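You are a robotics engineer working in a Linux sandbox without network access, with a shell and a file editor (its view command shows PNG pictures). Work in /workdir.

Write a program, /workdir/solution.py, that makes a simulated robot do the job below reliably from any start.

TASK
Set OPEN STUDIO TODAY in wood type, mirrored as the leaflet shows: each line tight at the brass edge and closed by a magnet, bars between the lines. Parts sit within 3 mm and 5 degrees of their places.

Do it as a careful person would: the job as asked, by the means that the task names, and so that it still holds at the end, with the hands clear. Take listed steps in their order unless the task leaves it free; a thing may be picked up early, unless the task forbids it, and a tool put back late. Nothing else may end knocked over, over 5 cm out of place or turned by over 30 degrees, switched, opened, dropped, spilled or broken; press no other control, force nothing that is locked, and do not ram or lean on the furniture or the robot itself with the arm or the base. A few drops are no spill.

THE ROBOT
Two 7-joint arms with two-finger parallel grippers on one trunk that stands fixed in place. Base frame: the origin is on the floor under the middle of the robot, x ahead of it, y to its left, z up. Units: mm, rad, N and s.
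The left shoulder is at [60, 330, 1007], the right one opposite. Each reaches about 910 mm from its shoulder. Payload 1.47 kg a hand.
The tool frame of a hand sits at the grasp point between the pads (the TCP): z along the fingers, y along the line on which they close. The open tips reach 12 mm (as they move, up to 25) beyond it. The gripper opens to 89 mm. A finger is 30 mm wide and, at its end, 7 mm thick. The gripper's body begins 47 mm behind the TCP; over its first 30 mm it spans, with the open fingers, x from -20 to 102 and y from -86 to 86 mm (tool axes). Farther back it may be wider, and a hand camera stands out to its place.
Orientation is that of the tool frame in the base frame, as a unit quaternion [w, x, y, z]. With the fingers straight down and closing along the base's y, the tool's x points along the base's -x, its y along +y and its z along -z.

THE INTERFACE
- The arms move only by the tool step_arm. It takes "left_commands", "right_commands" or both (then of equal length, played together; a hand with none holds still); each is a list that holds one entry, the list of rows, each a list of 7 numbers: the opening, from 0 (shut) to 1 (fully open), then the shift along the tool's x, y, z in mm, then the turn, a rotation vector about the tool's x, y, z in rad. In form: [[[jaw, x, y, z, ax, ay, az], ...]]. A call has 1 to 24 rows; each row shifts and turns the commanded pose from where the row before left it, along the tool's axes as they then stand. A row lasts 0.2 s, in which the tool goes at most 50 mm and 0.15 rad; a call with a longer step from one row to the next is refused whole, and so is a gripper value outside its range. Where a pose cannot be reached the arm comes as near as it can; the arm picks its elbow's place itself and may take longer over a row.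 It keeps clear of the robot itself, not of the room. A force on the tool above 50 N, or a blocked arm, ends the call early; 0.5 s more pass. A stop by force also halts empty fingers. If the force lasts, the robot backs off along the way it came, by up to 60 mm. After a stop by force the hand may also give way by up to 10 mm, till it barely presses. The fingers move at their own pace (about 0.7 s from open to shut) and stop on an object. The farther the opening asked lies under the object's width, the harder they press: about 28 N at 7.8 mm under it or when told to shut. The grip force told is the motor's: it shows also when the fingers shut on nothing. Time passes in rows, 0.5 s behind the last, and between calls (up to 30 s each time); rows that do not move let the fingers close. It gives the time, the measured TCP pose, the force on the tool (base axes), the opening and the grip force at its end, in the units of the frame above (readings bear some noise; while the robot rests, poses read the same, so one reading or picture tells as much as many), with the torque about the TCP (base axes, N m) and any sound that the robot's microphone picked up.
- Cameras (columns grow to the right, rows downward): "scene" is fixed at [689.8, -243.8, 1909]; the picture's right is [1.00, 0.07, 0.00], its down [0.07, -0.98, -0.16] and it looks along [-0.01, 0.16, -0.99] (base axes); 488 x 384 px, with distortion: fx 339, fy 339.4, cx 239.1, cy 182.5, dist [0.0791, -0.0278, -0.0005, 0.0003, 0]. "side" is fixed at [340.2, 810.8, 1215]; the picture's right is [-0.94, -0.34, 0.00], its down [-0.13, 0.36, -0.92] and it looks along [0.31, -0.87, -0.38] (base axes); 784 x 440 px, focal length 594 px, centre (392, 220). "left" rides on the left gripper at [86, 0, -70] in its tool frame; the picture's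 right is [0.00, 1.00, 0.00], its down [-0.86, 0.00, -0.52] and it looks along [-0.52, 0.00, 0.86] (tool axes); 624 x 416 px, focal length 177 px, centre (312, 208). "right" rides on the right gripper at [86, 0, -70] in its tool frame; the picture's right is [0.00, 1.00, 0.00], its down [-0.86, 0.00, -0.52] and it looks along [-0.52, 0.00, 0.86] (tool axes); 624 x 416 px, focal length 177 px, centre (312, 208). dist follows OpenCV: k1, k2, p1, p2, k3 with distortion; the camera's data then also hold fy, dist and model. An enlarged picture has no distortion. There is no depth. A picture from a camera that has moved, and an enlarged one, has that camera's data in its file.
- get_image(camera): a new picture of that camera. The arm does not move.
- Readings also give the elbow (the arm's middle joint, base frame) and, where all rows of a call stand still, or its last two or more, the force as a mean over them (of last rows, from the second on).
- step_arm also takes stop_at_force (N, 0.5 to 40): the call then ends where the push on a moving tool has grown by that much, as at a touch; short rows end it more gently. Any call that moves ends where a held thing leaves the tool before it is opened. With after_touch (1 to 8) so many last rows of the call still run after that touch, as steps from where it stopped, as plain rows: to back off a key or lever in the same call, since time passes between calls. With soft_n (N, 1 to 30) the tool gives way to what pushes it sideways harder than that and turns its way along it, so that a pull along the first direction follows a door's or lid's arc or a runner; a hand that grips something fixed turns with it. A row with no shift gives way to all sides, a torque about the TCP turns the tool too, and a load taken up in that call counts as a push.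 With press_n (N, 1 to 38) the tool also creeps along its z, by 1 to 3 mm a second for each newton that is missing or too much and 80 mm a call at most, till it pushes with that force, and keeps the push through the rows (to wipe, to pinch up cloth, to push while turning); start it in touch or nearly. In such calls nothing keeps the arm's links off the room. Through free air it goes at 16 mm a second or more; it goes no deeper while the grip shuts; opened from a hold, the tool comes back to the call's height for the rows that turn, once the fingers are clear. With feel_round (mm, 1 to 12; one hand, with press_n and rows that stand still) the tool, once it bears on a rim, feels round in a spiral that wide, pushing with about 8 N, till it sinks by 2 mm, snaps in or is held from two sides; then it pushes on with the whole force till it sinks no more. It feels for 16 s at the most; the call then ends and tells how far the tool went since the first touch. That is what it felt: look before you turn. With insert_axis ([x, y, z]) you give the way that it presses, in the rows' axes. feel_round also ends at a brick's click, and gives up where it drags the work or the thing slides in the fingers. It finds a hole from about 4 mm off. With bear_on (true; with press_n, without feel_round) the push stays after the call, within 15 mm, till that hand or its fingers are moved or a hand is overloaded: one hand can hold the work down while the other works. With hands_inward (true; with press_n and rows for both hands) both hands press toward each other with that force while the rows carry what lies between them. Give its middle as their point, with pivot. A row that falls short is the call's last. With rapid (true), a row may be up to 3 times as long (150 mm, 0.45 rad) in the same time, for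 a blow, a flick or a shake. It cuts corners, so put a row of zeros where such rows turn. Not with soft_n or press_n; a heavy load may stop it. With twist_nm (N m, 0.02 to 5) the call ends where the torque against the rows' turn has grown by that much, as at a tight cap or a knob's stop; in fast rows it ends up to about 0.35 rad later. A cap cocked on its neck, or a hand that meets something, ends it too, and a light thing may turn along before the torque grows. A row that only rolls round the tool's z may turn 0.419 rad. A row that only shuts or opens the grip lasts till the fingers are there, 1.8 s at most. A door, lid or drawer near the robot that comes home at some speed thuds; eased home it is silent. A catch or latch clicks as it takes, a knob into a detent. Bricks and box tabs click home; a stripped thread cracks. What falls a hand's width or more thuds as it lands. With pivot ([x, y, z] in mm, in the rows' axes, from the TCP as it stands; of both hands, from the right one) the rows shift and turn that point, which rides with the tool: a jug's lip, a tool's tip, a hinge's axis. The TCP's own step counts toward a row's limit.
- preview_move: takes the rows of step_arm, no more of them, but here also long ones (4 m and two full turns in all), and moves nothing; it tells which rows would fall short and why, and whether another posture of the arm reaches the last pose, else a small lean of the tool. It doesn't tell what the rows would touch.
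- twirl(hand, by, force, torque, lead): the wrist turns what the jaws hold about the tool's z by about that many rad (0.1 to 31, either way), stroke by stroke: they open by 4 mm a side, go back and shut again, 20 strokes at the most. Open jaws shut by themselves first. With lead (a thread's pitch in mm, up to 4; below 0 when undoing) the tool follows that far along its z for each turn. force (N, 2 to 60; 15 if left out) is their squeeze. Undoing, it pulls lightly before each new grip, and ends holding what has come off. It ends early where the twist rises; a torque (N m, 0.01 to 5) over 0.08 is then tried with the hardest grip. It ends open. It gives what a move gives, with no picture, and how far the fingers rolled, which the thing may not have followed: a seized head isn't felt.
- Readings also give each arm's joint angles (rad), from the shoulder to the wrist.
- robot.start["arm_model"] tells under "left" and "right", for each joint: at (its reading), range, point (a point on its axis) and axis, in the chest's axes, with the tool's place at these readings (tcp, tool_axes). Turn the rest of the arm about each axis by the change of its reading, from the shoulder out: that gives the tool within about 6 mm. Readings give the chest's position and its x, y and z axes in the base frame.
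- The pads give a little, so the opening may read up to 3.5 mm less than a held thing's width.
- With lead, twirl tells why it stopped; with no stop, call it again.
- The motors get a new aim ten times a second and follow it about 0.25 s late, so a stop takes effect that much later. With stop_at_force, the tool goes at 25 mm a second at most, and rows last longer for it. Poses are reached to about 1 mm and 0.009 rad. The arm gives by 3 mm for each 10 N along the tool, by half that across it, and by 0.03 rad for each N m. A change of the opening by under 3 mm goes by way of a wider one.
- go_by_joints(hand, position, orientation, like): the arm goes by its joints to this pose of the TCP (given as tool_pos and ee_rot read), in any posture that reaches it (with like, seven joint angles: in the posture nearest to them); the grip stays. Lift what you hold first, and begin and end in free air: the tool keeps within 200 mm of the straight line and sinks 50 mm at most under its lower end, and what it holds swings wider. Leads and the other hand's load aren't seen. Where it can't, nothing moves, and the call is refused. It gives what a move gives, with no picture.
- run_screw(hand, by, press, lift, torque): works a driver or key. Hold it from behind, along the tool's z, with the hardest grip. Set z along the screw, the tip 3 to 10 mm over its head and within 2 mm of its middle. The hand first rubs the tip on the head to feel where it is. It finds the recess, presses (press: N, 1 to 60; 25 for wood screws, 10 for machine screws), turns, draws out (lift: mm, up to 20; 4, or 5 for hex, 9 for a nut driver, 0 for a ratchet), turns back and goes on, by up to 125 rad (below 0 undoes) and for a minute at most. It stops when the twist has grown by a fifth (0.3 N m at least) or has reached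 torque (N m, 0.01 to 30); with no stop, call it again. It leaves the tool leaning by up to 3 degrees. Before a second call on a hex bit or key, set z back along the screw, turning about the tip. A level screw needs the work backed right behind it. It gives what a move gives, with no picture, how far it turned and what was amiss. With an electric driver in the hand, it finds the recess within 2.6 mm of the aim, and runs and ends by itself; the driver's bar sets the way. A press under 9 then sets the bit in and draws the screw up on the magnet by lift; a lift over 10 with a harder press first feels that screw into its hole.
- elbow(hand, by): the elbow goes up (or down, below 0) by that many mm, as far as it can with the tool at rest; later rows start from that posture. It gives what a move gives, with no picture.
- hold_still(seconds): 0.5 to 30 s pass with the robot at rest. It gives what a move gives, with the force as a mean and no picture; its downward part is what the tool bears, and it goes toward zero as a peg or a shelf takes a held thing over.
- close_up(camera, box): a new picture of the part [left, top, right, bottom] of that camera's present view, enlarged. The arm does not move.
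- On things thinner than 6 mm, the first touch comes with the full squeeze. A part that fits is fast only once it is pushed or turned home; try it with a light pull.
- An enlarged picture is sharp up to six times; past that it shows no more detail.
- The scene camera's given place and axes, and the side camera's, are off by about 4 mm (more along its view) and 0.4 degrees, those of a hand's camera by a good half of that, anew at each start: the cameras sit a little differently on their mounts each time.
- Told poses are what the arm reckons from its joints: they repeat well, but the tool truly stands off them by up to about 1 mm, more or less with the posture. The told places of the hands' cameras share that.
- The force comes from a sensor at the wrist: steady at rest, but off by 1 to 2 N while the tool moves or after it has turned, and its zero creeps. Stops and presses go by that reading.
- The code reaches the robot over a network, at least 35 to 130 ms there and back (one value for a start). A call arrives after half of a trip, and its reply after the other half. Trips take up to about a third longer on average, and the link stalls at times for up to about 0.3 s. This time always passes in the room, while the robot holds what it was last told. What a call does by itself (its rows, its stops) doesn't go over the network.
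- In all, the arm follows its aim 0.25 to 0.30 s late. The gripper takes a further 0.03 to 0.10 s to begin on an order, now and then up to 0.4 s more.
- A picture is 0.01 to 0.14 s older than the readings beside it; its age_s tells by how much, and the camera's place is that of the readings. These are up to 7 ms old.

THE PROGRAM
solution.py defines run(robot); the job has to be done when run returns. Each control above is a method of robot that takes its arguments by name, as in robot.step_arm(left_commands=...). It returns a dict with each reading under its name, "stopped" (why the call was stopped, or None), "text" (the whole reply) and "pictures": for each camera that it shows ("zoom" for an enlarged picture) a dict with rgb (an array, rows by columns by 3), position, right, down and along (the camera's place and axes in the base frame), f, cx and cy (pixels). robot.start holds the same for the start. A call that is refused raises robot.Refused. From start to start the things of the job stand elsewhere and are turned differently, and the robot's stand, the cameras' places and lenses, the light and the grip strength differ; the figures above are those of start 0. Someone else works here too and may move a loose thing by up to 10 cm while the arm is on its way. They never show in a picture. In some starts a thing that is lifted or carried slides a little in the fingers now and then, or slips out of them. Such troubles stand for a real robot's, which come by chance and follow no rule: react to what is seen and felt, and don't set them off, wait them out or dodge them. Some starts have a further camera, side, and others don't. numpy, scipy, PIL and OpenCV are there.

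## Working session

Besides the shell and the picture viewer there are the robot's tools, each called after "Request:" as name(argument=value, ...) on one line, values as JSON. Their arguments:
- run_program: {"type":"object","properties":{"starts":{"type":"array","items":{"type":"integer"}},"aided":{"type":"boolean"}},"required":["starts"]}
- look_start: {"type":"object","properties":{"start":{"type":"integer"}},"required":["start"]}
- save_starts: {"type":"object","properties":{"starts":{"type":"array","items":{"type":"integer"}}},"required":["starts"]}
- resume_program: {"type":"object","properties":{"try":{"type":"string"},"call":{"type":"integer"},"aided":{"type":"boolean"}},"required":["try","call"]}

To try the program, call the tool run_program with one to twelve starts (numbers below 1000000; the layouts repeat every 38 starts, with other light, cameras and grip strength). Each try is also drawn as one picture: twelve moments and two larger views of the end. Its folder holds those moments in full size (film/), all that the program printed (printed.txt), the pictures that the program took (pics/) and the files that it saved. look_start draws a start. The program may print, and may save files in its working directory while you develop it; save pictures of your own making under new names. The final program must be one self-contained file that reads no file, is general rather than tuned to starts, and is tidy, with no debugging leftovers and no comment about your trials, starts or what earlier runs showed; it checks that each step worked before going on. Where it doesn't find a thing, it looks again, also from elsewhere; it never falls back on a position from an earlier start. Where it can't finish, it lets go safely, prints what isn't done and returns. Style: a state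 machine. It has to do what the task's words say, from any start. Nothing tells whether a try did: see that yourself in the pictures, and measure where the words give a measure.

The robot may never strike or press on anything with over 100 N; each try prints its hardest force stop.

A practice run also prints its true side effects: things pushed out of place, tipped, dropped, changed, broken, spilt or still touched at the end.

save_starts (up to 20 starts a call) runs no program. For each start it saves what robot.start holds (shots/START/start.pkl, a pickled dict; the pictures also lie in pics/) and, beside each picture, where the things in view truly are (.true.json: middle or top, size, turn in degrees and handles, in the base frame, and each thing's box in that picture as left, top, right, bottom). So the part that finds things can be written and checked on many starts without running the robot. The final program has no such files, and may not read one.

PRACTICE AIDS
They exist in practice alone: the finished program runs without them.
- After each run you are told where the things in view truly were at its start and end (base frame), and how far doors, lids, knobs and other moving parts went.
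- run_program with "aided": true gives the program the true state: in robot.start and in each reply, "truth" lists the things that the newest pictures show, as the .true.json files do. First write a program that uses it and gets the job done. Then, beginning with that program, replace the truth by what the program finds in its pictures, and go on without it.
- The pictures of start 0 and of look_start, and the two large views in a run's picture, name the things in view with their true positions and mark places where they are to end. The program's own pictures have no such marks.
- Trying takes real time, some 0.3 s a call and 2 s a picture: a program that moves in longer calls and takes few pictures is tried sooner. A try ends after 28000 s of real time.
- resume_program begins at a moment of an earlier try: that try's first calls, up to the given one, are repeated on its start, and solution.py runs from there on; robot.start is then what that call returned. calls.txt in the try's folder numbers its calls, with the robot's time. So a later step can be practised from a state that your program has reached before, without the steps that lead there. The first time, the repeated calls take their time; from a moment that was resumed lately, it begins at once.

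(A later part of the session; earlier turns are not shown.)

```bash
cd /workdir && cat src/80_job.py
```

```text
# --------------------------------------------------------------------------- the job

OVERVIEWS = ((500, -170), (400, -170), (600, -100), (500, 0), (400, -350), (600, -350), (400, 100))
STATIONS = ((35, 170), (35, 380), (35, -170), (35, -380))
ENTRY_GAP = 4.0
CARRY_HEIGHT = 32.0
ATTEMPTS_PER_SLOT = 14


class Compositor:
    """The job as a state machine: each state does one step, checks it, and returns the state to go on with."""

    def __init__(self, robot):
        JOB[:] = [self]  # DBG
        self.arms = [Arm(robot, "right"), Arm(robot, "left")]
        self.arm = None
        self.overviews = iter(OVERVIEWS)
        self.slots = leaflet_order()
        self.parts, self.leaflet = [], []
        self.setbacks, self.attempts = Setbacks(), Counter()
        self.slot = self.part = self.transfer = self.planner = self.lost_at = None
        self.surveys = self.inspections = 0

    # ---- what is known

    def occupants(self):
        """The parts that sit in their slots; in a line they count only as far as it is unbroken from the brass."""
        seated, broken = {}, set()
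        for slot in self.slots:
            part = next((part for part in self.parts if slot.holds(part)), None)
            if part and slot.line not in broken:
                seated[slot] = part
            elif slot.line is not None:
                broken.add(slot.line)
        return seated

    def loose_parts(self):
        seated = self.occupants().values()
        return [part for part in self.parts if part not in seated]

    def boxes(self, but=None):
        return [part.box for part in self.parts if part is not but]

    def boxes_near(self, spot, but=None):
        """What may hide a part at a spot, or blend with it."""
        reach = 40 + (BAR if but is None else but.kind).high.max()
        return [part.box for part in self.parts
                if part is not but and np.linalg.norm(part.place - spot) < reach + part.kind.high.max()]

    def terrain(self, but=None):
        return Terrain(self.boxes(but) + self.leaflet)

    def planner_for(self, part):
        clear_of_lines = [other.box for other in self.parts
                          if other is not part and channel_of(other.kind, other.T) is None]
        return Planner(self.arms, self.terrain(part), Terrain(clear_of_lines + self.leaflet), self.setbacks)

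    def entries(self, slot):
        """The poses at which a part is lowered into its line, a little way off its neighbour."""
        if slot.line is None:
            return slot.poses
        lag = max([0.0] + [other.offset(part)[1] for other, part in self.occupants().items() if other.line == slot.line])
        return [shifted(T, (ENTRY_GAP + lag) * Y) for T in slot.poses]

    # ---- moving and looking

    def use(self, arm):
        """Gives one arm the press to itself; False if the other cannot make way."""
        if self.arm not in (arm, None) and not self.park():
            return False
        self.arm = arm
        return True

    def route(self, start, goal, load=None):
        """The stops on the lowest way on which the working hand, and the points of its load, pass over everything."""
        arm, terrain = self.arm, self.terrain(None if load is None else self.part)
        points = hand_points(round(max(arm.opening, arm.jaw * FULL_OPENING)))
        points = points if load is None else np.vstack([points, load])
        for level in min(start[2, 3], goal[2, 3]) + np.arange(0, 300, 10):
            ends = [shifted(T, max(0.0, level - T[2, 3]) * Z) for T in (start, goal)]
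            if all(terrain.headroom(apply(T, points), 10) > 10 for T in ends[:1] + arm.path(*ends, 20)):
                break
        return ends + [goal]

    def travel(self, goal, load=None, onward=()):
        """Takes the working hand to a pose, provided that it can get there and through the onward stops."""
        stops = self.route(self.arm.aim, goal, load)
        return self.arm.can_follow(*stops, *onward) and self.arm.move(*stops, rest=3)

    def reach(self, goal, load=None, onward=()):
        """Travels to a pose; if need be, the arm first takes up another posture at its rest pose."""
        arm, arm.stopped = self.arm, None
        for posture in (ELBOW_OUT, ELBOW_UP):
            if self.travel(goal, load, onward):
                return True
            if arm.stopped or not self.park(load):
                return False
            arm.swing_to_rest(posture)
        return self.travel(goal, load, onward)

    def park(self, load=None):
        """Takes the working hand to its rest pose, by another way where the straight one is barred."""
        arm = self.arm
        if arm.resting or self.travel(arm.rest_pose, load):
            return True
        for share, lift in ((0.5, 0), (0.25, 40), (0.0, 100)):
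            way = (arm.rest_pose - arm.aim)[:3, 3]
            if self.travel(shifted(arm.aim, share * way + lift * Z), load) and self.travel(arm.rest_pose, load):
                return True
        return arm.aim[2, 3] > 130 and any(arm.swing_to_rest(posture) for posture in (ELBOW_OUT, ELBOW_UP))

    def look_at(self, spot, reach, **choices):
        """Brings a hand's camera over a spot; False if neither gets there."""
        terrain = self.terrain()
        arms = sorted(self.arms, key=lambda arm: np.linalg.norm(spot - arm.shoulder) - 60 * (arm is self.arm))
        for go, count, arm in [(self.travel, 6, arms[0]), (self.reach, 1, arms[0]), (self.reach, 3, arms[1])]:
            for T in islice(lookouts(arm, terrain, spot, reach, **choices), count):
                arm.open_on_the_way(FULL_OPENING)
                if self.use(arm) and go(T):
                    return True
        return False

    def anchor(self):
        """Sets the working arm's frame anew by the chase, which is under its camera; gives the view."""
        view = self.arm.view_of(corners((-CHASE_OUTER[0], -CHASE_OUTER[1], 0), (*CHASE_OUTER, WALL_HEIGHT)), 3)
        T, fit = fit_pose(CHASE, [view], np.eye(4), (1.5, 1.5, 0.7, 0, 0, 0.004), (1.5, 1.0, 0.7, 0.6, 0.5), self.boxes())
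        log("  anchor", fit.x[:3].round(2), round(np.degrees(fit.x[5]), 2), round(fit.support, 2), fit.count)  # DBG
        if fit.support > 0.45 and fit.count > 60:
            self.arm.adopt(T)

    def scan(self, spot, radius):
        """Recognises the unknown parts round a spot from where the camera is; gives the spots left unexplained."""
        wide, views, doubtful = self.arm.wide_view(), [], []
        for material in ("brown", "red", "wood"):
            margin = 20 + max(np.linalg.norm(kind.high) for kind in KINDS[material])
            tried = []
            while True:
                seed = next((seed for seed, _ in self.unexplained(wide, material)
                             if np.linalg.norm((seed - spot)[:2]) < radius and on_desk(seed, self.surveys)
                             and all(np.linalg.norm(seed - other) > 4 for other in tried)), None)
                if seed is None:
                    break
                tried.append(seed)
                frame = seed + corners((-margin, -margin, 0), (margin, margin, 0))
                view = next((view for view in views if view.contains(view.project(frame)).all()
                             and (material == "brown" or view.scale_at(seed) > 2)), None)
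                if view is None:
                    view = self.arm.view_of(seed, margin + 25)
                    views.append(view)
                if not self.identify([view], material, seed):
                    doubtful.append((material, seed))
        return doubtful

    def unexplained(self, view, material):
        known = covered(view, self.boxes() + chase_boxes()[4:] + self.leaflet + view.finger_boxes(), 2.5)
        return blobs(view, view.mask(material) & ~known, 900 if material == "brown" else 130)

    def identify(self, views, material, spot):
        """Adds the part that the views show at a spot to the known ones, and gives it; None if there is none."""
        best = None
        for k, view in enumerate(views):
            near = [blob for blob in self.unexplained(view, material) if np.linalg.norm(blob[0] - spot) < 35]
            if near and (best is None or best.match < SURE):
                part = recognise(views[k:] + views[:k], material, *near[0], self.boxes_near(spot))
                if part and (best is None or part.match > best.match):
                    best = part
        if best and all(np.linalg.norm(best.place - part.place) > 11 for part in self.parts):
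            self.parts.append(best)
            log("  found", best, round(best.match, 2), "z %.1f yaw %.0f" % (best.place[2], heading(best.T[:3, 0])), best.T[2, :3].round(2))  # DBG
            return best
        log("  nothing", material, spot.round())  # DBG
        return None

    def study(self, material, spot):
        """Looks at a spot from above and, unless a part plainly stands upright there, from the sides."""
        views = []
        if self.look_at(spot, 200):
            views.append(self.arm.view_of(spot, 130 if material == "brown" else 50))
            if not any(np.linalg.norm(seed - spot) < 35 for seed, _ in self.unexplained(views[0], material)):
                return None
            part = self.identify(views, material, spot)
            if part and part.upright and part.match >= SURE:
                return part
            if part:
                self.parts.remove(part)
                spot = part.place
        for rolls in ((60, 90, 30), (-60, -90, -30), (150, -150, 0)):
            if material != "brown" and self.look_at(spot, 230, leans=(55, 40), rolls=rolls):
                views.append(self.arm.view_of(spot, 50))
        part = self.identify(views, material, spot)
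        if part:
            part.studied = True
        return part

    def resolve(self, doubtful):
        """Takes a closer look at the unexplained spots that no known part accounts for."""
        seen = []
        for material, spot in doubtful:
            known = [part.place for part in self.parts if part.kind.material == material]
            if len(known) < sum(slot.kind.material == material for slot in self.slots) and all(
                    np.linalg.norm(spot - other) > 22 for other in known + seen):
                seen.append(spot)
                self.study(material, spot)

    # ---- the states

    def stow(self):
        """Takes both hands to their rest poses, from which the way to the press is open."""
        self.arm = None
        for arm in self.arms:
            arm.adopt(arm.base)
            arm.lens = Lens()
            arm.move(shifted(arm.aim, max(0.0, WORK_HEIGHT + 290 - arm.aim[2, 3]) * Z), rest=0)
            arm.move(arm.rest_pose)
            if not arm.swing_to_rest(ELBOW_OUT) and not arm.swing_to_rest(ELBOW_UP) and not arm.resting:
                print("The {} arm cannot make way, and nothing is set.".format(arm.side))
                return None
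        return self.find_press

    def find_press(self):
        """Looks for the chase from above, from one place after another."""
        right = self.arm = self.arms[0]
        for x, y in self.overviews:
            right.move(pose(tool_down(heading(np.array([x, y, 0]) - right.shoulder) + 150), (x, y, WORK_HEIGHT + 300)), rest=3)
            view = right.view_of(corners((x - 200, y - 160, WORK_HEIGHT), (x + 200, y + 170, WORK_HEIGHT)), 0)
            for guess in chase_guesses(view, WORK_HEIGHT):
                T, fit = fit_chase_coarsely(view, guess)
                log("press", T[:3, 3].round(1), round(fit.support, 2), fit.count)  # DBG
                if fit.support > 0.55 and fit.count > 300:
                    for arm in self.arms:
                        arm.adopt(pose(T[:3, :3], (*T[:2, 3], WORK_HEIGHT)))
                    return self.calibrate
        print("The chase was not found, and nothing is set.")
        return None

    def calibrate(self):
        for arm in self.arms:
            if not (self.use(arm) and any(self.calibrate_camera(height) for height in (150, 180)) and self.touch_floor()):
                return self.stow
        if self.look_at(np.array([90.0, 0, 0]), 380):
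            self.leaflet = leaflet_boxes(self.arm.wide_view())
            log("leaflet", self.leaflet[:1] and self.leaflet[0][1:])  # DBG
        return self.survey

    def calibrate_camera(self, height):
        """Finds how the camera truly sits on the hand, from views of the chase at several rolls."""
        arm, views = self.arm, []
        out = -arm.shoulder * [1, 1, 0]
        spot = out / np.linalg.norm(out) * min(0.0, 670 - np.linalg.norm(out)) + height * Z
        sense = 1 if arm.side == "right" else -1
        for roll, shift in ((140, 0), (50, 0), (-40, 0), (-130, 0), (-130, np.array([-40, -50 * sense, -40]))):
            arm.move(pose(tool_down(heading(out) + sense * roll), spot + shift), rest=4)
            views.append(arm.view_of(corners((-CHASE_OUTER[0], -CHASE_OUTER[1], 0), (*CHASE_OUTER, WALL_HEIGHT)), 5))
        balance_white(views, np.eye(4))
        T, fit = calibrate_lens(views, np.eye(4))
        log("lens", arm.side, fit.x[:3].round(1), (fit.x[3:6] * 1000).round(1), fit.x[6:9].round(1), round(fit.support, 2), arm.lens.gain.round(2))  # DBG
        arm.adopt(T)
        return fit.support > 0.5

    def touch_floor(self):
        """Ties the height that the camera sees to the finger tips, by a light touch on the chase's floor."""
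        arm = self.arm
        spot = np.array([-50.0, np.sign(arm.shoulder[1]) * 55, tip_reach(30)])
        T = next((T for lean in (0, 10, 20, 30) for T in [pose(tool_down(0, lean), spot)] if arm.strain(T) < np.inf), None)
        if T is None:
            return False
        arm.open_on_the_way(30)
        arm.move(shifted(T, 70 * Z), shifted(T, 22 * Z))
        arm.feel(shifted(T, 12 * Z), 3, 4)
        touched = arm.feel(shifted(T, -15 * Z), 3, 1.2)
        floor = apply(arm.tool, hand_points(round(arm.opening)))[:, 2].min()
        log("touch", touched, round(floor, 2), arm.force.round(1), round(arm.opening, 1))  # DBG
        arm.open_on_the_way(FULL_OPENING)
        arm.move(shifted(arm.aim, 90 * Z), rest=0)
        if touched:
            arm.lens.offset = inverse(CAMERA_IN_TOOL) @ pose(p=-floor * Z) @ CAMERA_IN_TOOL @ arm.lens.offset
            arm.adopt(pose(p=floor * Z))
        return touched

    def survey(self):
        """Finds all loose parts; each later survey looks from other places and farther out."""
        self.parts = list(self.occupants().values())
        stations = [np.array([x, y, 0.0]) for x, y in STATIONS]
        if self.surveys:
            stations = [np.zeros(3)] + [station * [1, 1 + 0.15 * self.surveys, 1] + (-1) ** self.surveys * 50 * X for station in stations]
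        doubtful = []
        for station in stations:
            if self.look_at(station, 300):
                doubtful += self.scan(station, 200 + 40 * self.surveys)
        self.resolve(doubtful)
        self.surveys += 1
        log("survey:", sorted(part.kind.name for part in self.parts))  # DBG
< truncated lines 295-321 >
...      self.parts.remove(wanted[0])
            self.study(wanted[0].kind.material, wanted[0].place)
            return self.choose
        if not wanted:
            if self.surveys > 5:
                self.attempts[self.slot] += ATTEMPTS_PER_SLOT
                return self.choose
            return self.survey
        neighbours = sorted((part for part in loose if part not in wanted
                             and np.linalg.norm(part.place - wanted[0].place) < 75),
                            key=lambda part: np.linalg.norm(part.place - wanted[0].place))
        for group in [wanted] + [[part] for part in neighbours]:
            plans = []
            for part in group:
                planner = self.planner_for(part)
                if part in fitting and part in wanted and len(strays) <= 1:
                    transfer = planner.to_slot(part, self.entries(self.slot))
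                elif part.upright or part not in wanted:
                    transfer = planner.aside(part.kind, part.T)
                else:
                    transfer = planner.to_upright(part)
                if transfer:
                    plans.append((transfer.cost + 0.3 * (transfer.arm is not self.arm), part, transfer, planner))
            if plans:
                _, self.part, self.transfer, self.planner = min(plans, key=lambda plan: plan[0])
                log(str(self.slot), "<-", self.part, self.transfer.arm.side, "cost %.1f gap %.1f" % (self.transfer.cost, self.transfer.gap), "to", self.transfer.goal[:3, 3].round(), "lean", round(np.degrees(np.arccos(min(1, -(self.part.T @ self.transfer.grip.tool)[2, 2])))))  # DBG
                return self.approach
        self.attempts[self.slot] += 3
        self.part, self.lost_at = wanted[0], wanted[0].place
        log("no plan for", self.part)  # DBG
        return self.search

    def approach(self):
        """Goes over the part and makes sure that it is still there."""
        part, (_, arm, grip, gap, goal) = self.part, self.transfer
        if not self.use(arm):
            return self.finish
        arm.open_on_the_way(grip.width + 2 * gap)
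        tool, last = part.T @ grip.tool, goal @ grip.tool
        onward = [tool] + self.route(shifted(tool, 15 * Z), shifted(last, CARRY_HEIGHT * Z), self.load) + [last]
        if not self.reach(shifted(tool @ BACK_OFF, 15 * Z), onward=onward):
            if arm.stopped:
                return self.stumbled("the way to the part was blocked")
            self.setbacks.add(arm, tool)
            return self.choose
        view = arm.view_of(part.kind.corners(part.T), 10)
        seen = refined([view], part.kind, part.T, self.boxes_near(part.place, part))
        log("  hover", round(seen.match, 2), (seen.place - part.place).round(1), round(degrees_between(seen.T, part.T), 1), "z %.1f" % seen.place[2])  # DBG
        if seen.match < (0.8 if part.upright else 0.5):
            self.parts.remove(part)
            again = self.identify([view], part.kind.material, part.place)
            if again and (again.kind is not part.kind or again.match > seen.match + 0.03):
                return self.choose
            if again:
                self.parts.remove(again)
            self.parts.append(part)
            if seen.match < max(PLAUSIBLE, 0.8 - 0.1 * self.attempts[self.slot]):
                return self.stumbled("the part is not where it was")
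        shift, part.T = distance(seen.T, part.T), seen.T
        room, costs = self.planner.pick(part.kind, part.T, grip)
        if shift > 15 or costs[self.arms.index(arm)] == np.inf:
            return self.choose
        self.transfer = self.transfer._replace(gap=min(room, gap))
        return self.grasp

    def grasp(self):
        """Takes hold of the part and lifts it."""
        mishap = self.take_hold()
        if mishap:
            return self.stumbled(mishap)
        self.arm.move(shifted(self.arm.aim, 15 * Z), step=5, rest=0)
        return self.carry

    def take_hold(self):
        """Lowers the fingers round the part and shuts them; if that fails, draws back and tells why."""
        _, arm, grip, gap, _ = self.transfer
        tool = self.part.T @ grip.tool
        arm.open_on_the_way(grip.width + 2 * gap)
        arm.move(tool @ BACK_OFF, rest=0)
        if arm.feel(tool, 5, 4) and distance(arm.tool, tool) > 2.5:
            arm.move(tool @ BACK_OFF, rest=0)
            return "the fingers met something"
        arm.set_opening(0)
        log("  shut", round(arm.opening, 1), "of", grip.width, (arm.tool - tool)[:3, 3].round(1), arm.force.round(1))  # DBG
        if not self.holding():
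            arm.set_opening(max(grip.width, arm.opening) + 2 * gap)
            arm.move(tool @ BACK_OFF, rest=0)
            return "the grip was not the part's width"
        return None

    @property
    def load(self):
        """Points on the part as it is to be held, in the tool's frame."""
        return apply(inverse(self.transfer.grip.tool), self.part.kind.body.points[::3])

    def holding(self):
        return -4.5 < self.arm.opening - self.transfer.grip.width < 1.5

    def carry(self):
        """Takes the part over its goal."""
        _, arm, grip, _, goal = self.transfer
        tool = goal @ grip.tool
        arrived = self.holding() and self.reach(shifted(tool, CARRY_HEIGHT * Z), self.load, [tool])
        if not self.holding() or not arrived and arm.stopped and "force" not in arm.stopped:
            arm.play([arm.aim] * 3)
            if not self.holding():
                return self.dropped()
        if not arrived:
            return self.put_back
        return self.set_in if in_chase(goal[:3, 3]) else self.put_down

    def put_back(self):
        """Returns a part that cannot be set as it is held."""
        self.setbacks.add(self.arm, self.part.T @ self.transfer.grip.tool)
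        self.transfer = self.transfer._replace(goal=self.part.T)
        self.reach(shifted(self.part.T @ self.transfer.grip.tool, CARRY_HEIGHT * Z), self.load)
        return self.put_down if self.holding() else self.dropped()

    def put_down(self):
        """Sets the part down on the bed."""
        _, arm, grip, _, goal = self.transfer
        tool = goal @ grip.tool
        if not arm.feel(shifted(tool, 7 * Z), 5, 5):
            arm.feel(shifted(tool, -4 * Z), 3, 1.5)
        log("  down", (arm.tool - tool)[:3, 3].round(1), arm.force.round(1))  # DBG
        if not self.holding():
            return self.dropped()
        self.part.T = pose(levelled(goal), goal[:3, 3])
        self.let_go(4.0)
        if np.abs(goal[2, :3]).max() < 0.99:
            self.lost_at = goal[:3, 3]
            return self.search
        return self.choose

    def let_go(self, gap):
        self.arm.set_opening(self.transfer.grip.width + 2 * gap)
        self.arm.move(shifted(self.arm.aim, 15 * Z), step=7.5, rest=0)
        self.arm.move(shifted(self.arm.aim, 25 * Z), rest=3)

    def in_hand(self):
        """Where the held part truly is in the tool's frame, or None."""
        arm, kind = self.arm, self.part.kind
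        expected = arm.tool @ inverse(self.transfer.grip.tool)
        view, others = arm.view_of(kind.corners(expected), 8), self.boxes_near(expected[:3, 3], self.part)
        seen = held_part(view, kind, expected, others)
        log("  in hand", round(seen.match, 2), (seen.place - expected[:3, 3]).round(2), np.degrees(rotation_vector(seen.T[:3, :3] @ expected[:3, :3].T)).round(2))  # DBG
        if seen.match < PLAUSIBLE:
            return None
        self.transfer = self.transfer._replace(grip=self.transfer.grip._replace(tool=inverse(seen.T) @ arm.tool))
        return seen.T

    def set_in(self):
        """Lowers the part into its channel or notches, and pushes a letter or magnet tight toward the brass."""
        arm, slot, origin = self.arm, self.slot, self.part.T
        for nudge in (0.0, 0.6, -0.6, 1.2, -1.2):
            self.part.T = arm.tool @ inverse(self.transfer.grip.tool)
            self.anchor()
            self.part.T = origin
            if self.in_hand() is None:
                return self.put_back if self.holding() else self.dropped()
            tool = shifted(self.transfer.goal @ self.transfer.grip.tool, nudge * X)
            tips = apply(tool, hand_points(round(arm.opening)))[:, 2].min()
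            drop = max(0.3, (1.0 if slot.line is None else WALL_HEIGHT + 0.8) - tips)
            if drop > 7 or arm.slack(shifted(tool, 15 * Z)) < 2:
                return self.put_back
            self.lower(tool, drop)
            log("  lowered", (arm.tool - tool)[:3, 3].round(2), "drop %.1f" % drop, arm.force.round(1), bool(arm.stopped))  # DBG
            if not self.holding():
                return self.dropped()
            if arm.tool[2, 3] - tool[2, 3] < drop + 3:
                break
            arm.move(shifted(tool, CARRY_HEIGHT * Z), step=10, rest=3)
        else:
            return self.put_back
        return self.seat

    def lower(self, tool, drop):
        """Goes down to `drop` over the tool pose, trimming the arm's drift on the way; ends early at a touch."""
        arm = self.arm
        arm.move(shifted(tool, 27 * Z), rest=0)
        for height, trim in ((WALL_HEIGHT + 7, 1.0), (WALL_HEIGHT + 2.5, 0.6)):
            if not arm.move(shifted(tool, height * Z), step=3, rest=1, trim=trim, stop_at_force=5):
                return
            log("  above", (arm.tool - tool)[:3, 3].round(2), np.degrees(rotation_vector(arm.tool[:3, :3] @ tool[:3, :3].T)).round(2))  # DBG
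        arm.play([shifted(tool, height * Z) for height in np.linspace(WALL_HEIGHT + 1.5, drop, 11)], stop_at_force=12)

    def seat(self):
        """Pushes a held letter or magnet toward the brass until it bears there, and lets go of the part."""
        arm, slot, grip = self.arm, self.slot, self.transfer.grip
        y = slot.T[1, 3] + (self.transfer.goal[:3, :3] @ grip.tool[:3, 3])[1]
        for force in (5, 10, 16) if slot.line is not None else ():
            arm.feel(shifted(arm.aim, (y - 4 - arm.aim[1, 3]) * Y), force, 1.2)
            log("  pushed", round(arm.tool[1, 3] - y, 2), arm.force.round(1), bool(arm.stopped))  # DBG
            if arm.tool[1, 3] - y < 0.6:
                break
        self.part.T = arm.tool @ inverse(grip.tool)
        self.part.T[2, 3] = slot.T[2, 3]
        self.let_go(RELEASE_GAP)
        return self.check

    def measure(self, parts):
        """Sets the poses of parts in the chase anew from one close-up, and forgets those that are not there."""
        view = self.arm.view_of(np.vstack([part.kind.corners(part.T) for part in parts]), 12)
        for part in parts:
            seen = refined([view], part.kind, part.T, self.boxes_near(part.place, part), 2.5)
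            log("  measured", part.kind.name, round(seen.match, 2), *[(slot.offset(seen).round(2), round(min(degrees_between(seen.T, T) for T in slot.poses), 1), slot.holds(seen)) for slot in [min(self.slots, key=lambda slot: distance(slot.T, seen.T))]][0])  # DBG
            if seen.match < PLAUSIBLE:
                self.parts.remove(part)
            else:
                part.T = seen.T

    def check(self):
        """Looks whether the part sits in its slot, and whether a magnet has closed its line without a gap."""
        part, slot = self.part, self.slot
        previous = self.slots[self.slots.index(slot) - 1]
        neighbour = self.occupants().get(previous) if part.kind is MAGNET else None
        self.measure([neighbour, part] if neighbour else [part])
        if part not in self.parts or neighbour and neighbour not in self.parts:
            self.lost_at = part.place
            return self.search
        if neighbour and slot.offset(part)[1] - min(previous.offset(neighbour)[1], 0.3) > 1.0:
            self.attempts[slot] += 1
            if self.attempts[slot] < 4 and channel_of(part.kind, part.T) == slot.line:
                return self.tighten
        return self.choose

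    def tighten(self):
        """Takes hold of the magnet where it stands, to push it up to its line."""
        up, closing = Z, np.round(self.transfer.grip.tool[:3, 1])
        lean = np.degrees(np.arcsin(self.transfer.grip.tool[:3, 0] @ up))
        grip = Grip(*grip_on(MAGNET, up, closing, lean, WALL_HEIGHT + 2.5, -np.round(self.part.T[1, :3])), 0.0)
        self.transfer = self.transfer._replace(grip=grip, gap=RELEASE_GAP)
        return self.seat if self.take_hold() is None else self.choose

    def stumbled(self, reason):
        """Notes a setback and has another look at the place."""
        print("Trying again for {}: {}.".format(self.slot, reason))
        log("  ", self.arm.stopped, self.arm.joints)  # DBG
        self.setbacks.add(self.arm, self.part.T @ self.transfer.grip.tool)
        self.lost_at = self.part.place
        return self.search

    def dropped(self):
        print("Trying again for {}: the part left the fingers.".format(self.slot))
        log("  ", self.arm.stopped, self.arm.tool[:3, 3].round())  # DBG
        self.lost_at = self.arm.tool[:3, 3].copy()
        self.arm.move(shifted(self.arm.aim, 30 * Z), rest=0)
        return self.search

    def inspect(self):
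        """Measures the whole forme once more; whatever is off goes back to being chosen."""
        self.inspections += 1
        before = self.occupants()
        if not self.look_at(np.zeros(3), 230):
            return self.finish
        self.anchor()
        for line in range(len(LINES)):
            members = [part for slot, part in before.items() if slot.line == line]
            if members:
                self.measure(members)
        if len(self.occupants()) == len(before) or self.inspections > 3:
            return self.finish
        self.part, self.lost_at = None, np.zeros(3)
        return self.search

    def finish(self):
        """Takes the hands clear and tells what is not done."""
        self.park()
        seated = self.occupants()
        missing = [str(slot) for slot in self.slots if slot not in seated]
        print("Not set: " + ", ".join(missing) + "." if missing else "All three lines are set and closed.")
        return None


def on_desk(spot, surveys):
    """Whether a spot lies in the stretch of desk that is searched; it grows from survey to survey."""
    return -150 < spot[0] < 215 + 50 * surveys and abs(spot[1]) < 485 + 50 * surveys


JOB, CALLS = [], [0, __import__("time").time()]  # DBG
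def log(*words):  # DBG
    open("log.txt", "a").write("%d %4.0f " % (CALLS[0], __import__("time").time() - CALLS[1]) + " ".join(map(str, words)) + "\n")  # DBG
class Counted:  # DBG
    def __init__(self, robot): self.robot, self.start, self.Refused = robot, robot.start, robot.Refused  # DBG
    def __getattr__(self, name): CALLS[0] += 1; return getattr(self.robot, name)  # DBG


def run(robot):
    robot = Counted(robot); np.set_printoptions(suppress=True)  # DBG
    state = Compositor(robot).stow
    while state is not None:
        state = state()
```

```bash
cd /workdir && sed -n 256,290p src/80_job.py; cat src/60_arm.py
```

```text
        balance_white(views, np.eye(4))
        T, fit = calibrate_lens(views, np.eye(4))
        log("lens", arm.side, fit.x[:3].round(1), (fit.x[3:6] * 1000).round(1), fit.x[6:9].round(1), round(fit.support, 2), arm.lens.gain.round(2))  # DBG
        arm.adopt(T)
        return fit.support > 0.5

    def touch_floor(self):
        """Ties the height that the camera sees to the finger tips, by a light touch on the chase's floor."""
        arm = self.arm
        spot = np.array([-50.0, np.sign(arm.shoulder[1]) * 55, tip_reach(30)])
        T = next((T for lean in (0, 10, 20, 30) for T in [pose(tool_down(0, lean), spot)] if arm.strain(T) < np.inf), None)
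        if T is None:
            return False
        arm.open_on_the_way(30)
        arm.move(shifted(T, 70 * Z), shifted(T, 22 * Z))
        arm.feel(shifted(T, 12 * Z), 3, 4)
        touched = arm.feel(shifted(T, -15 * Z), 3, 1.2)
        floor = apply(arm.tool, hand_points(round(arm.opening)))[:, 2].min()
        log("touch", touched, round(floor, 2), arm.force.round(1), round(arm.opening, 1))  # DBG
        arm.open_on_the_way(FULL_OPENING)
        arm.move(shifted(arm.aim, 90 * Z), rest=0)
        if touched:
            arm.lens.offset = inverse(CAMERA_IN_TOOL) @ pose(p=-floor * Z) @ CAMERA_IN_TOOL @ arm.lens.offset
            arm.adopt(pose(p=floor * Z))
        return touched

    def survey(self):
        """Finds all loose parts; each later survey looks from other places and farther out."""
        self.parts = list(self.occupants().values())
        stations = [np.array([x, y, 0.0]) for x, y in STATIONS]
        if self.surveys:
            stations = [np.zeros(3)] + [station * [1, 1 + 0.15 * self.surveys, 1] + (-1) ** self.surveys * 50 * X for station in stations]
        doubtful = []
        for station in stations:
            if self.look_at(station, 300):


# --------------------------------------------------------------------------- the arms

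def tip_reach(opening):
    """How far the finger tips reach beyond the TCP."""
    return float(np.interp(opening, *TIP_REACH))


SEEN_HAND_BOXES = 7


def hand_boxes(opening):
    """The hand as boxes (low corner, high corner) in the tool's frame; its camera sees the first few."""
    inner, tip = opening / 2, tip_reach(opening)
    sided = [((-PAD_HALF_WIDTH, inner, tip - 46), (PAD_HALF_WIDTH, inner + PAD_THICKNESS, tip)),
             ((-8, inner, tip - 50), (8, inner + 15, tip - 3)),
             ((-15, inner, -60), (15, max(inner + 32, 60), tip - 48))]
    boxes = sided + [((lo[0], -hi[1], lo[2]), (hi[0], -lo[1], hi[2])) for lo, hi in sided]
    return boxes + [((-21, -62, -100), (21, 62, -46)), ((-15, -86, -90), (15, 86, -52)),
                    ((-38, -62, -150), (38, 62, -95)), ((20, -22, -110), (104, 22, -47)),
                    ((-48, -48, -290), (48, 48, -150))]


def tool_down(yaw, lean=0.0):
    """Fingers down and the camera toward `yaw`; a positive lean swings the tips toward the camera's side."""
    return turn(Z, yaw) @ turn(X, 180) @ turn(Y, lean)


class Arm:
    """One arm: its commanded pose, its newest readings and its camera, in the press's frame once that is known."""

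    def __init__(self, robot, side):
        self.robot, self.side = robot, side
        self.base = np.eye(4)
        self.lens = Lens()
        self.jaw = 1.0
        self.read(robot.start)
        self.aim = self.tool

    def adopt(self, T):
        """Reckons all poses in the frame T from now on."""
        self.base, self.aim, self.tool = (inverse(T) @ old for old in (self.base, self.aim, self.tool))

    @property
    def shoulder(self):
        return apply(self.base, SHOULDERS[self.side])

    @property
    def rest_pose(self):
        outward = np.sign(SHOULDERS[self.side][1])
        return self.base @ pose(tool_down(70 * outward), SHOULDERS[self.side] + [290, 170 * outward, 30])

    @property
    def resting(self):
        return distance(self.tool, self.rest_pose) < 40

    def read(self, reply):
        w, x, y, z = reply[self.side + "_ee_rot"]
        self.tool = self.base @ pose(Rotation.from_quat([x, y, z, w]).as_matrix(), reply[self.side + "_tool_pos"])
        self.force = self.base[:3, :3] @ reply[self.side + "_ft_force"]
        self.opening = float(reply[self.side + "_grip_width"])
        self.joints = reply[self.side + "_joint angles"]
        self.stopped, self.fell_short = reply["stopped"], "out of reach" in reply["text"]
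        open("steps.txt", "a").write("%d %s %s %s %s %s | %s\n" % (CALLS[0], self.side, (inverse(self.base) @ self.tool)[:3, 3].round(1), self.joints, self.force.round(1), self.opening, " / ".join(l for l in reply["text"].splitlines() if not l.startswith(("left_", "right_", "chest", "time")))))  # DBG

    def slack(self, T):
        """How much farther (mm) the arm could stretch at the tool pose T."""
        v = T[:3, 3] - WRIST_BACK * T[:3, 2] - self.shoulder
        axial = v @ T[:3, 2]
        return ARM_SPAN - np.hypot(np.sqrt(max(v @ v - axial ** 2, 0)) - WRIST_ASIDE, axial)

    def strain(self, T):
        """How awkward the tool pose T is for the arm: 0 if it is easy, infinite if it is out of reach."""
        wrist = apply(inverse(self.base), T[:3, 3] - WRIST_BACK * T[:3, 2])
        spare = np.array([self.slack(T) - 6, np.hypot(*(wrist - SHOULDERS[self.side])[:2]) - 195,
                          wrist[0] - 170, 166 - abs(self.roll(T))])
        across = max(0.0, -wrist[1] * np.sign(SHOULDERS[self.side][1])) / max(wrist[0], 1.0)
        return np.inf if spare.min() < 0 else np.maximum(1 - spare / 25, 0).sum() + 4 * across ** 2

    def roll(self, T):
        """The camera's side against the way out from the shoulder; the wrist's stops lie near 180."""
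        return wrapped(self._split(T)[1] - self._bearing(T))

    def _bearing(self, T):
        return heading(T[:3, 3] - WRIST_BACK * T[:3, 2] - self.shoulder)

    @staticmethod
    def _split(T):
        """The tool's orientation as a swing (a level rotation vector) after a yaw with the fingers down."""
        axis = np.cross(-Z, T[:3, 2])
        sine = np.linalg.norm(axis)
        swing = axis * (np.arctan2(sine, -T[2, 2]) / sine if sine > 1e-9 else 1.0)
        return swing, heading(rotation(-swing) @ T[:3, 0])

    def path(self, A, B, step, turn_step=0.125):
        """Poses from A to B on a straight line, rolling the way that avoids the wrist's stops."""
        (swing_a, yaw_a), (swing_b, yaw_b) = self._split(A), self._split(B)
        change = wrapped(yaw_b - yaw_a)
        if abs(change) > 12:
            roll_a = self.roll(A) if degrees_between(A, self.aim) > 1 else self._wrist_roll()
            wanted = self.roll(B) - roll_a + wrapped(self._bearing(B) - self._bearing(A))
            change += 360 * round((wanted - change) / 360)
        angle = np.hypot(np.radians(change), np.linalg.norm(swing_b - swing_a))
        n = int(max(1, np.ceil(distance(A, B) / step), np.ceil(angle / turn_step)))
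        return [pose(rotation(swing_a + t * (swing_b - swing_a)) @ tool_down(yaw_a + t * change),
                     A[:3, 3] + t * (B[:3, 3] - A[:3, 3])) for t in np.arange(1, n + 1) / n]

    def _wrist_roll(self):
        """The present roll, counted on past 180 where the last joint has gone that way."""
        roll = self.roll(self.aim)
        by_joint = np.degrees(self.joints[6]) * (1 if self.side == "left" else -1)
        return roll + 360 * round((by_joint - roll) / 360)

    def _commands(self, poses):
        steps = [inverse(a) @ b for a, b in zip(poses, poses[1:])]
        rows = [[self.jaw, *step[:3, 3].tolist(), *rotation_vector(step[:3, :3]).tolist()] for step in steps]
        return {self.side + "_commands": [rows]}

    def can_follow(self, *stops):
        """Whether the arm, as it stands, would get through all the stops."""
        poses = [self.aim]
        for stop in stops:
            if differ(poses[-1], stop):
                poses += self.path(poses[-1], stop, 500, 0.9)
        try:
            text = self.robot.preview_move(**self._commands(poses[:25]))["text"] if poses[1:] else ""
        except self.robot.Refused:
            log("  preview refused")  # DBG
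            return False
        log("  preview", text[:230], self.joints) if "fall short" in text else 0  # DBG
        return "fall short" not in text

    def play(self, poses, **guard):
        """Runs through the poses; False if the arm was stopped or fell short."""
        for i in range(0, len(poses), 24):
            chunk = [self.aim] + poses[i:i + 24]
            self.read(self.robot.step_arm(**self._commands(chunk), **guard))
            self.aim = chunk[-1]
            if self.stopped or self.fell_short or distance(self.aim, self.tool) > 25:
                log("  halt:", self.stopped, (self.tool - self.aim)[:3, 3].round(1), round(degrees_between(self.aim, self.tool), 1), self.joints, round(self.slack(self.aim)), round(self.roll(self.aim))) if "stop_at_force" not in guard or "as was asked" not in str(self.stopped) else 0  # DBG
                self.aim = self._stopping_place(chunk)
                return False
        return True

    def _stopping_place(self, chunk):
        """The commanded pose after a stop: on the rows' line, as far along as the tool got."""
        best = self.tool
        if self.stopped and "line" in self.stopped:
            gap = np.inf
            for a, b in zip(chunk, chunk[1:]):
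                way = b[:3, 3] - a[:3, 3]
                t = np.clip((self.tool[:3, 3] - a[:3, 3]) @ way / max(way @ way, 1e-9), 0, 1)
                swing = rotation(t * rotation_vector(a[:3, :3].T @ b[:3, :3]))
                place = pose(a[:3, :3] @ swing, a[:3, 3] + t * way)
                if distance(place, self.tool) < gap:
                    best, gap = place, distance(place, self.tool)
        return best

    def move(self, *stops, step=40.0, rest=2, trim=0.8, **guard):
        """Goes through the stops in turn, with a row's pause between them, then rests for some rows."""
        poses, here = [], self.aim
        for stop in stops:
            if differ(here, stop):
                poses += self.path(here, stop, step) + [stop]
                here = stop
        arrived = self.play(poses[:-1] + [here] * rest, **guard)
        if arrived and rest:
            self.trim(trim)
        return arrived

    def trim(self, share):
        """Takes a share of the gap to the free-standing tool as an error of the reckoned aim; later moves make up for it."""
        if np.linalg.norm(self.force) < 3:
            gap = inverse(self.aim) @ self.tool
            self.aim = self.aim @ pose(rotation(0.7 * share * rotation_vector(gap[:3, :3])), share * gap[:3, 3])

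    def swing_to_rest(self, posture):
        """Goes to the rest pose by the joints, into the posture nearest to the given one; False if that is refused."""
        rest = inverse(self.base) @ self.rest_pose
        x, y, z, w = Rotation.from_matrix(rest[:3, :3]).as_quat().tolist()
        try:
            self.read(self.robot.go_by_joints(hand=self.side, position=rest[:3, 3].tolist(), orientation=[w, x, y, z],
                                              like=list(posture)))
        except self.robot.Refused:
            log("  swing refused", self.side, self.joints)  # DBG
            return False
        self.aim = self.tool
        log("  swung", self.side, self.joints)  # DBG
        return self.resting

    def feel(self, T, force, step=2.0):
        """Creeps toward T; True if something was touched on the way."""
        return not self.move(T, step=step, rest=0, stop_at_force=force)

    def open_on_the_way(self, opening):
        self.jaw = float(np.clip(opening / FULL_OPENING, 0, 1))

    def set_opening(self, opening):
        self.open_on_the_way(opening)
        self.play([self.aim] * 3)

    def wide_view(self):
        return View(self.robot.get_image(camera=self.side)["pictures"][self.side], self)

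    def view_of(self, points, margin=10.0):
        """A close-up that shows the points, with a margin in mm round them."""
        seen = apply(inverse(self.tool @ CAMERA_IN_TOOL @ self.lens.offset), np.atleast_2d(points))
        depth = np.maximum(seen[:, 2:], 20.0)
        u, border = seen[:, :2] / depth * self.f + self.size / 2, margin * self.f / depth
        low, high = np.maximum((u - border).min(0), 0), np.minimum((u + border).max(0), self.size)
        half = self.size / 2 * np.clip(((high - low) / self.size).max(), 1 / 6, 1)
        middle = np.clip((low + high) / 2, half, self.size - half)
        box = [int(round(v)) for v in (*(middle - half), *(middle + half))]
        return View(self.robot.close_up(camera=self.side, box=box)["pictures"]["zoom"], self)

    @property
    def f(self):
        return self.robot.start["pictures"][self.side]["f"]

    @property
    def size(self):
        return np.array(self.robot.start["pictures"][self.side]["rgb"].shape[1::-1], float)
```

```bash
cd /workdir && cat runs/017_start24/printed.txt | tail -30; grep -v "found\|nothing" runs/017_start24/log.txt | cut -c1-170 | head -90
```

```text
Not set: a bar, a bar, the O of OPEN, the P of OPEN, the E of OPEN, the N of OPEN, the magnet of OPEN, the S of STUDIO, the T of STUDIO, the U of STUDIO, the D of STUDIO, the I of STUDIO, the O of STUDIO, the magnet of STUDIO, the T of TODAY, the O of TODAY, the D of TODAY, the A of TODAY, the Y of TODAY, the magnet of TODAY.
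4   16   swung right [-2.423, 0.901, 2.297, 2.25, -0.621, 1.583, 1.323]
7   33   swung left [-2.424, 0.895, 2.297, 2.25, -0.621, 1.585, 1.321]
10   47 press [623.6 -53.  761.9] 0.8 711
20   75 lens right [-0.6  0.7  0.4] [-7.2 -2.2 -1.1] [ 3.3 -1.9  1.1] 0.76 [1.02 0.98 1.  ]
23   87 touch True -0.47 [ 0.1 -0.4  0.5] 29.9
37  127 lens left [-0.2 -2.9 -2.1] [-3.4 -3.5  2.8] [ 4.  -2.8 -1.9] 0.79 [0.99 0.99 1.03]
40  138 touch True 2.12 [0.2 0.3 0.8] 29.6
44  146 leaflet ((np.float64(120.0), np.float64(32.0), -12.0), (np.float64(132.0), np.float64(488.0), 3.0))
78  227 survey: ['D', 'D', 'E', 'E', 'N', 'O', 'O', 'O', 'P', 'S', 'S', 'T', 'T', 'U', 'Y', 'bar', 'bar', 'magnet', 'magnet', 'magnet']
78  227 a bar <- bar at (-14, -187) right cost 0.0 gap 7.0 to [29.  0.  6.] lean 0
81  234   hover 1.0 [ 0.7 -0.1 -1. ] 0.8 z 1.0
84  242   shut 18.0 of 18.0 [-0.5 -0.3 -0.1] [-0.  -0.1  0.2]
88  255   anchor [ 0.83  0.42 -0.47] -0.05 0.84 581
89  256   in hand 0.48 [ 0.29 -0.   -0.73] [ 0.2   0.01 -0.01]
91  262   above [ 0.46 -0.04 18.89] [-0.05 -0.07 -0.14]
92  264   above [ 0.46 -0.14 14.19] [0.2  0.33 0.35]
93  272   lowered [-0.34  0.26  2.99] drop 0.3 [-0.9 -1.1  4.6] False
97  279   measured bar 0.66 [-0.43  0.17  3.79] 4.1 False
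97  279 a bar <- bar at (29, 0) right cost 0.0 gap 7.0 to [29.  0.  6.] lean 4
100  282   hover 0.64 [ 0.   0.  -0.2] 0.5 z 9.6
103  289   shut 18.0 of 18.0 [ 0.2  0.4 -0.1] [-0.2  0.1  0.3]
107  298   anchor [-0.01 -0.07  0.1 ] 0.05 0.84 568
108  299   in hand 0.49 [ 0.4  -0.02  0.12] [-0.3   0.01 -0.1 ]
110  304   above [ 0.69  0.07 18.84] [ 0.03  0.01 -0.04]
111  305   above [-0.81 -0.02 14.04] [ 0.03  0.01 -0.04]
112  312   lowered [0.99 0.57 2.84] drop 0.3 [-0.7 -1.3  4.2] False
116  321   measured bar 0.65 [0.7  0.44 3.64] 4.4 False
116  322 a bar <- bar at (30, 0) right cost 0.0 gap 7.0 to [29.  0.  6.] lean 4
119  325   hover 0.64 [ 0.   0.  -0.2] 0.0 z 9.5
122  335   shut 18.0 of 18.0 [-0.2  0.4 -0.1] [-0.1 -0.3  0.1]
126  344   anchor [ 0.12  0.01 -0.06] -0.04 0.85 568
127  345   in hand 0.49 [ 0.68 -0.09 -0.16] [-0.06  0.02 -0.31]
129  350   above [ 0.25 -0.07 19.12] [-0.14 -0.07 -0.13]
130  352   above [-0.35  0.03 14.02] [-0.14 -0.07 -0.13]
131  358   lowered [0.95 0.13 2.62] drop 0.3 [ 0.8 -1.4  4.4] False
135  367   measured bar 0.65 [0.52 0.05 3.73] 4.3 False
135  367 a bar <- bar at (30, 0) right cost 0.0 gap 7.0 to [29.  0.  6.] lean 4
138  370   hover 0.64 [-0.   0.  -0.3] 0.2 z 9.5
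141  378   shut 18.0 of 18.0 [ 0.1  0.4 -0.5] [0.  0.  0.5]
145  388   anchor [-0.    0.04 -0.23] 0.0 0.83 568
146  389   in hand 0.48 [ 0.44 -0.04  0.3 ] [-0.07  0.01 -0.23]
148  393   above [-0.09  0.53 18.4 ] [-0.23  0.01 -0.05]
149  395   above [ 0.21 -0.97 14.5 ] [-0.31  0.09 -0.05]
150  402   lowered [0.21 0.43 2.9 ] drop 0.3 [-0.8 -0.6  4. ] False
154  411   measured bar 0.65 [0.2  0.35 4.05] 4.4 False
154  411 a bar <- bar at (29, 0) right cost 0.0 gap 7.0 to [29.  0.  6.] lean 4
157  415   hover 0.64 [-0.   0.  -0.1] 0.5 z 9.9
160  421   shut 18.0 of 18.0 [ 0.2  0.2 -0.2] [0.1 0.1 0. ]
164  429   anchor [-0.15  0.13  0.18] 0.04 0.81 567
165  431   in hand 0.47 [ 0.36 -0.02 -0.33] [-0.03  0.01 -0.12]
167  435   above [ 0.77  0.29 18.99] [-0.19  0.01 -0.14]
168  438   above [-1.03  0.19 14.49] [-0.19  0.01 -0.14]
169  446   lowered [ 0.27 -0.11  2.49] drop 0.3 [-0.8 -1.   4.6] False
173  455   measured bar 0.65 [-0.07 -0.14  3.8 ] 4.2 False
173  455 a bar <- bar at (29, -0) right cost 0.0 gap 7.0 to [29.  0.  6.] lean 4
176  459   hover 0.64 [ 0.1  0.  -0.1] 0.3 z 9.7
179  466   shut 18.0 of 18.0 [-0.2 -0.8 -0.8] [-0.1  0.3  0. ]
183  474   anchor [-0.11  0.09  0.15] 0.01 0.83 567
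184  475   in hand 0.49 [ 0.15 -0.01  0.09] [-0.08  0.   -0.13]
186  478   above [-0.32 -0.07 18.56] [-0.   -0.08  0.01]
187  480   above [-0.12  0.13 13.96] [-0.   -0.08  0.01]
188  486   lowered [ 0.18 -0.27  2.16] drop 0.3 [0.1 0.9 3.1] False
192  493   measured bar 0.63 [ 0.24 -0.3   3.77] 4.3 False
192  493 a bar <- bar at (29, -0) right cost 0.0 gap 7.0 to [29.  0.  6.] lean 4
195  496   hover 0.68 [ 0.4  0.  -0.6] 0.5 z 9.2
198  503   shut 18.0 of 18.0 [ 0.2 -0.3  0.1] [-0.2 -0.1  0. ]
202  512   anchor [ 0.26 -0.15 -0.1 ] -0.03 0.86 567
203  513   in hand 0.49 [ 0.26 -0.04 -0.02] [-0.37  0.01 -0.36]
205  518   above [ 0.32  0.18 18.95] [-0.21  0.01 -0.2 ]
206  520   above [ 0.42 -0.12 14.35] [-0.21  0.    0.29]
207  528   lowered [-0.38  0.48  2.75] drop 0.3 [0.6 0.6 3.6] False
211  536   measured bar 0.65 [-0.38  0.36  3.66] 4.5 False
211  536 a bar <- bar at (29, 0) right cost 0.0 gap 7.0 to [29.  0.  6.] lean 5
214  539   hover 0.57 [ 0.3 -0.   0.2] 0.2 z 9.9
217  545   shut 18.0 of 18.0 [-0.1 -0.1 -0.6] [-0.1 -0.   0. ]
221  553   anchor [-0.02 -0.03  0.03] 0.01 0.84 563
222  554   in hand 0.45 [ 0.48 -0.05  0.01] [ 0.06  0.01 -0.26]
224  558   above [ 0.16 -0.08 18.24] [ 0.14 -0.23 -0.11]
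225  560   above [ 0.36 -0.18 14.64] [-0.02  0.42 -0.11]
226  568   lowered [0.36 0.02 2.74] drop 0.3 [1.6 0.1 3.6] False
230  576   measured bar 0.6 [ 0.03 -0.06  3.7 ] 4.2 False
230  576 a bar <- bar at (29, -0) right cost 0.0 gap 7.0 to [29.  0.  6.] lean 4
233  581   hover 0.62 [ 0.1  0.  -0.4] 0.4 z 9.3
236  588   shut 18.0 of 18.0 [ 0.2  0.4 -0.4] [-0.2  0.2  0.3]
240  596   anchor [-0.27  0.07  0.06] 0.0 0.86 565
241  598   in hand 0.51 [ 0.08 -0.    0.21] [ 0.23  0.   -0.08]
243  602   above [-0.46 -0.57 18.99] [-0.02  0.08 -0.25]
244  604   above [ 0.24  0.63 14.49] [0.06 0.16 0.23]
245  611   lowered [0.34 0.23 2.39] drop 0.3 [0.5 0.3 3.9] False
249  619   measured bar 0.66 [0.36 0.11 3.69] 4.4 False
```

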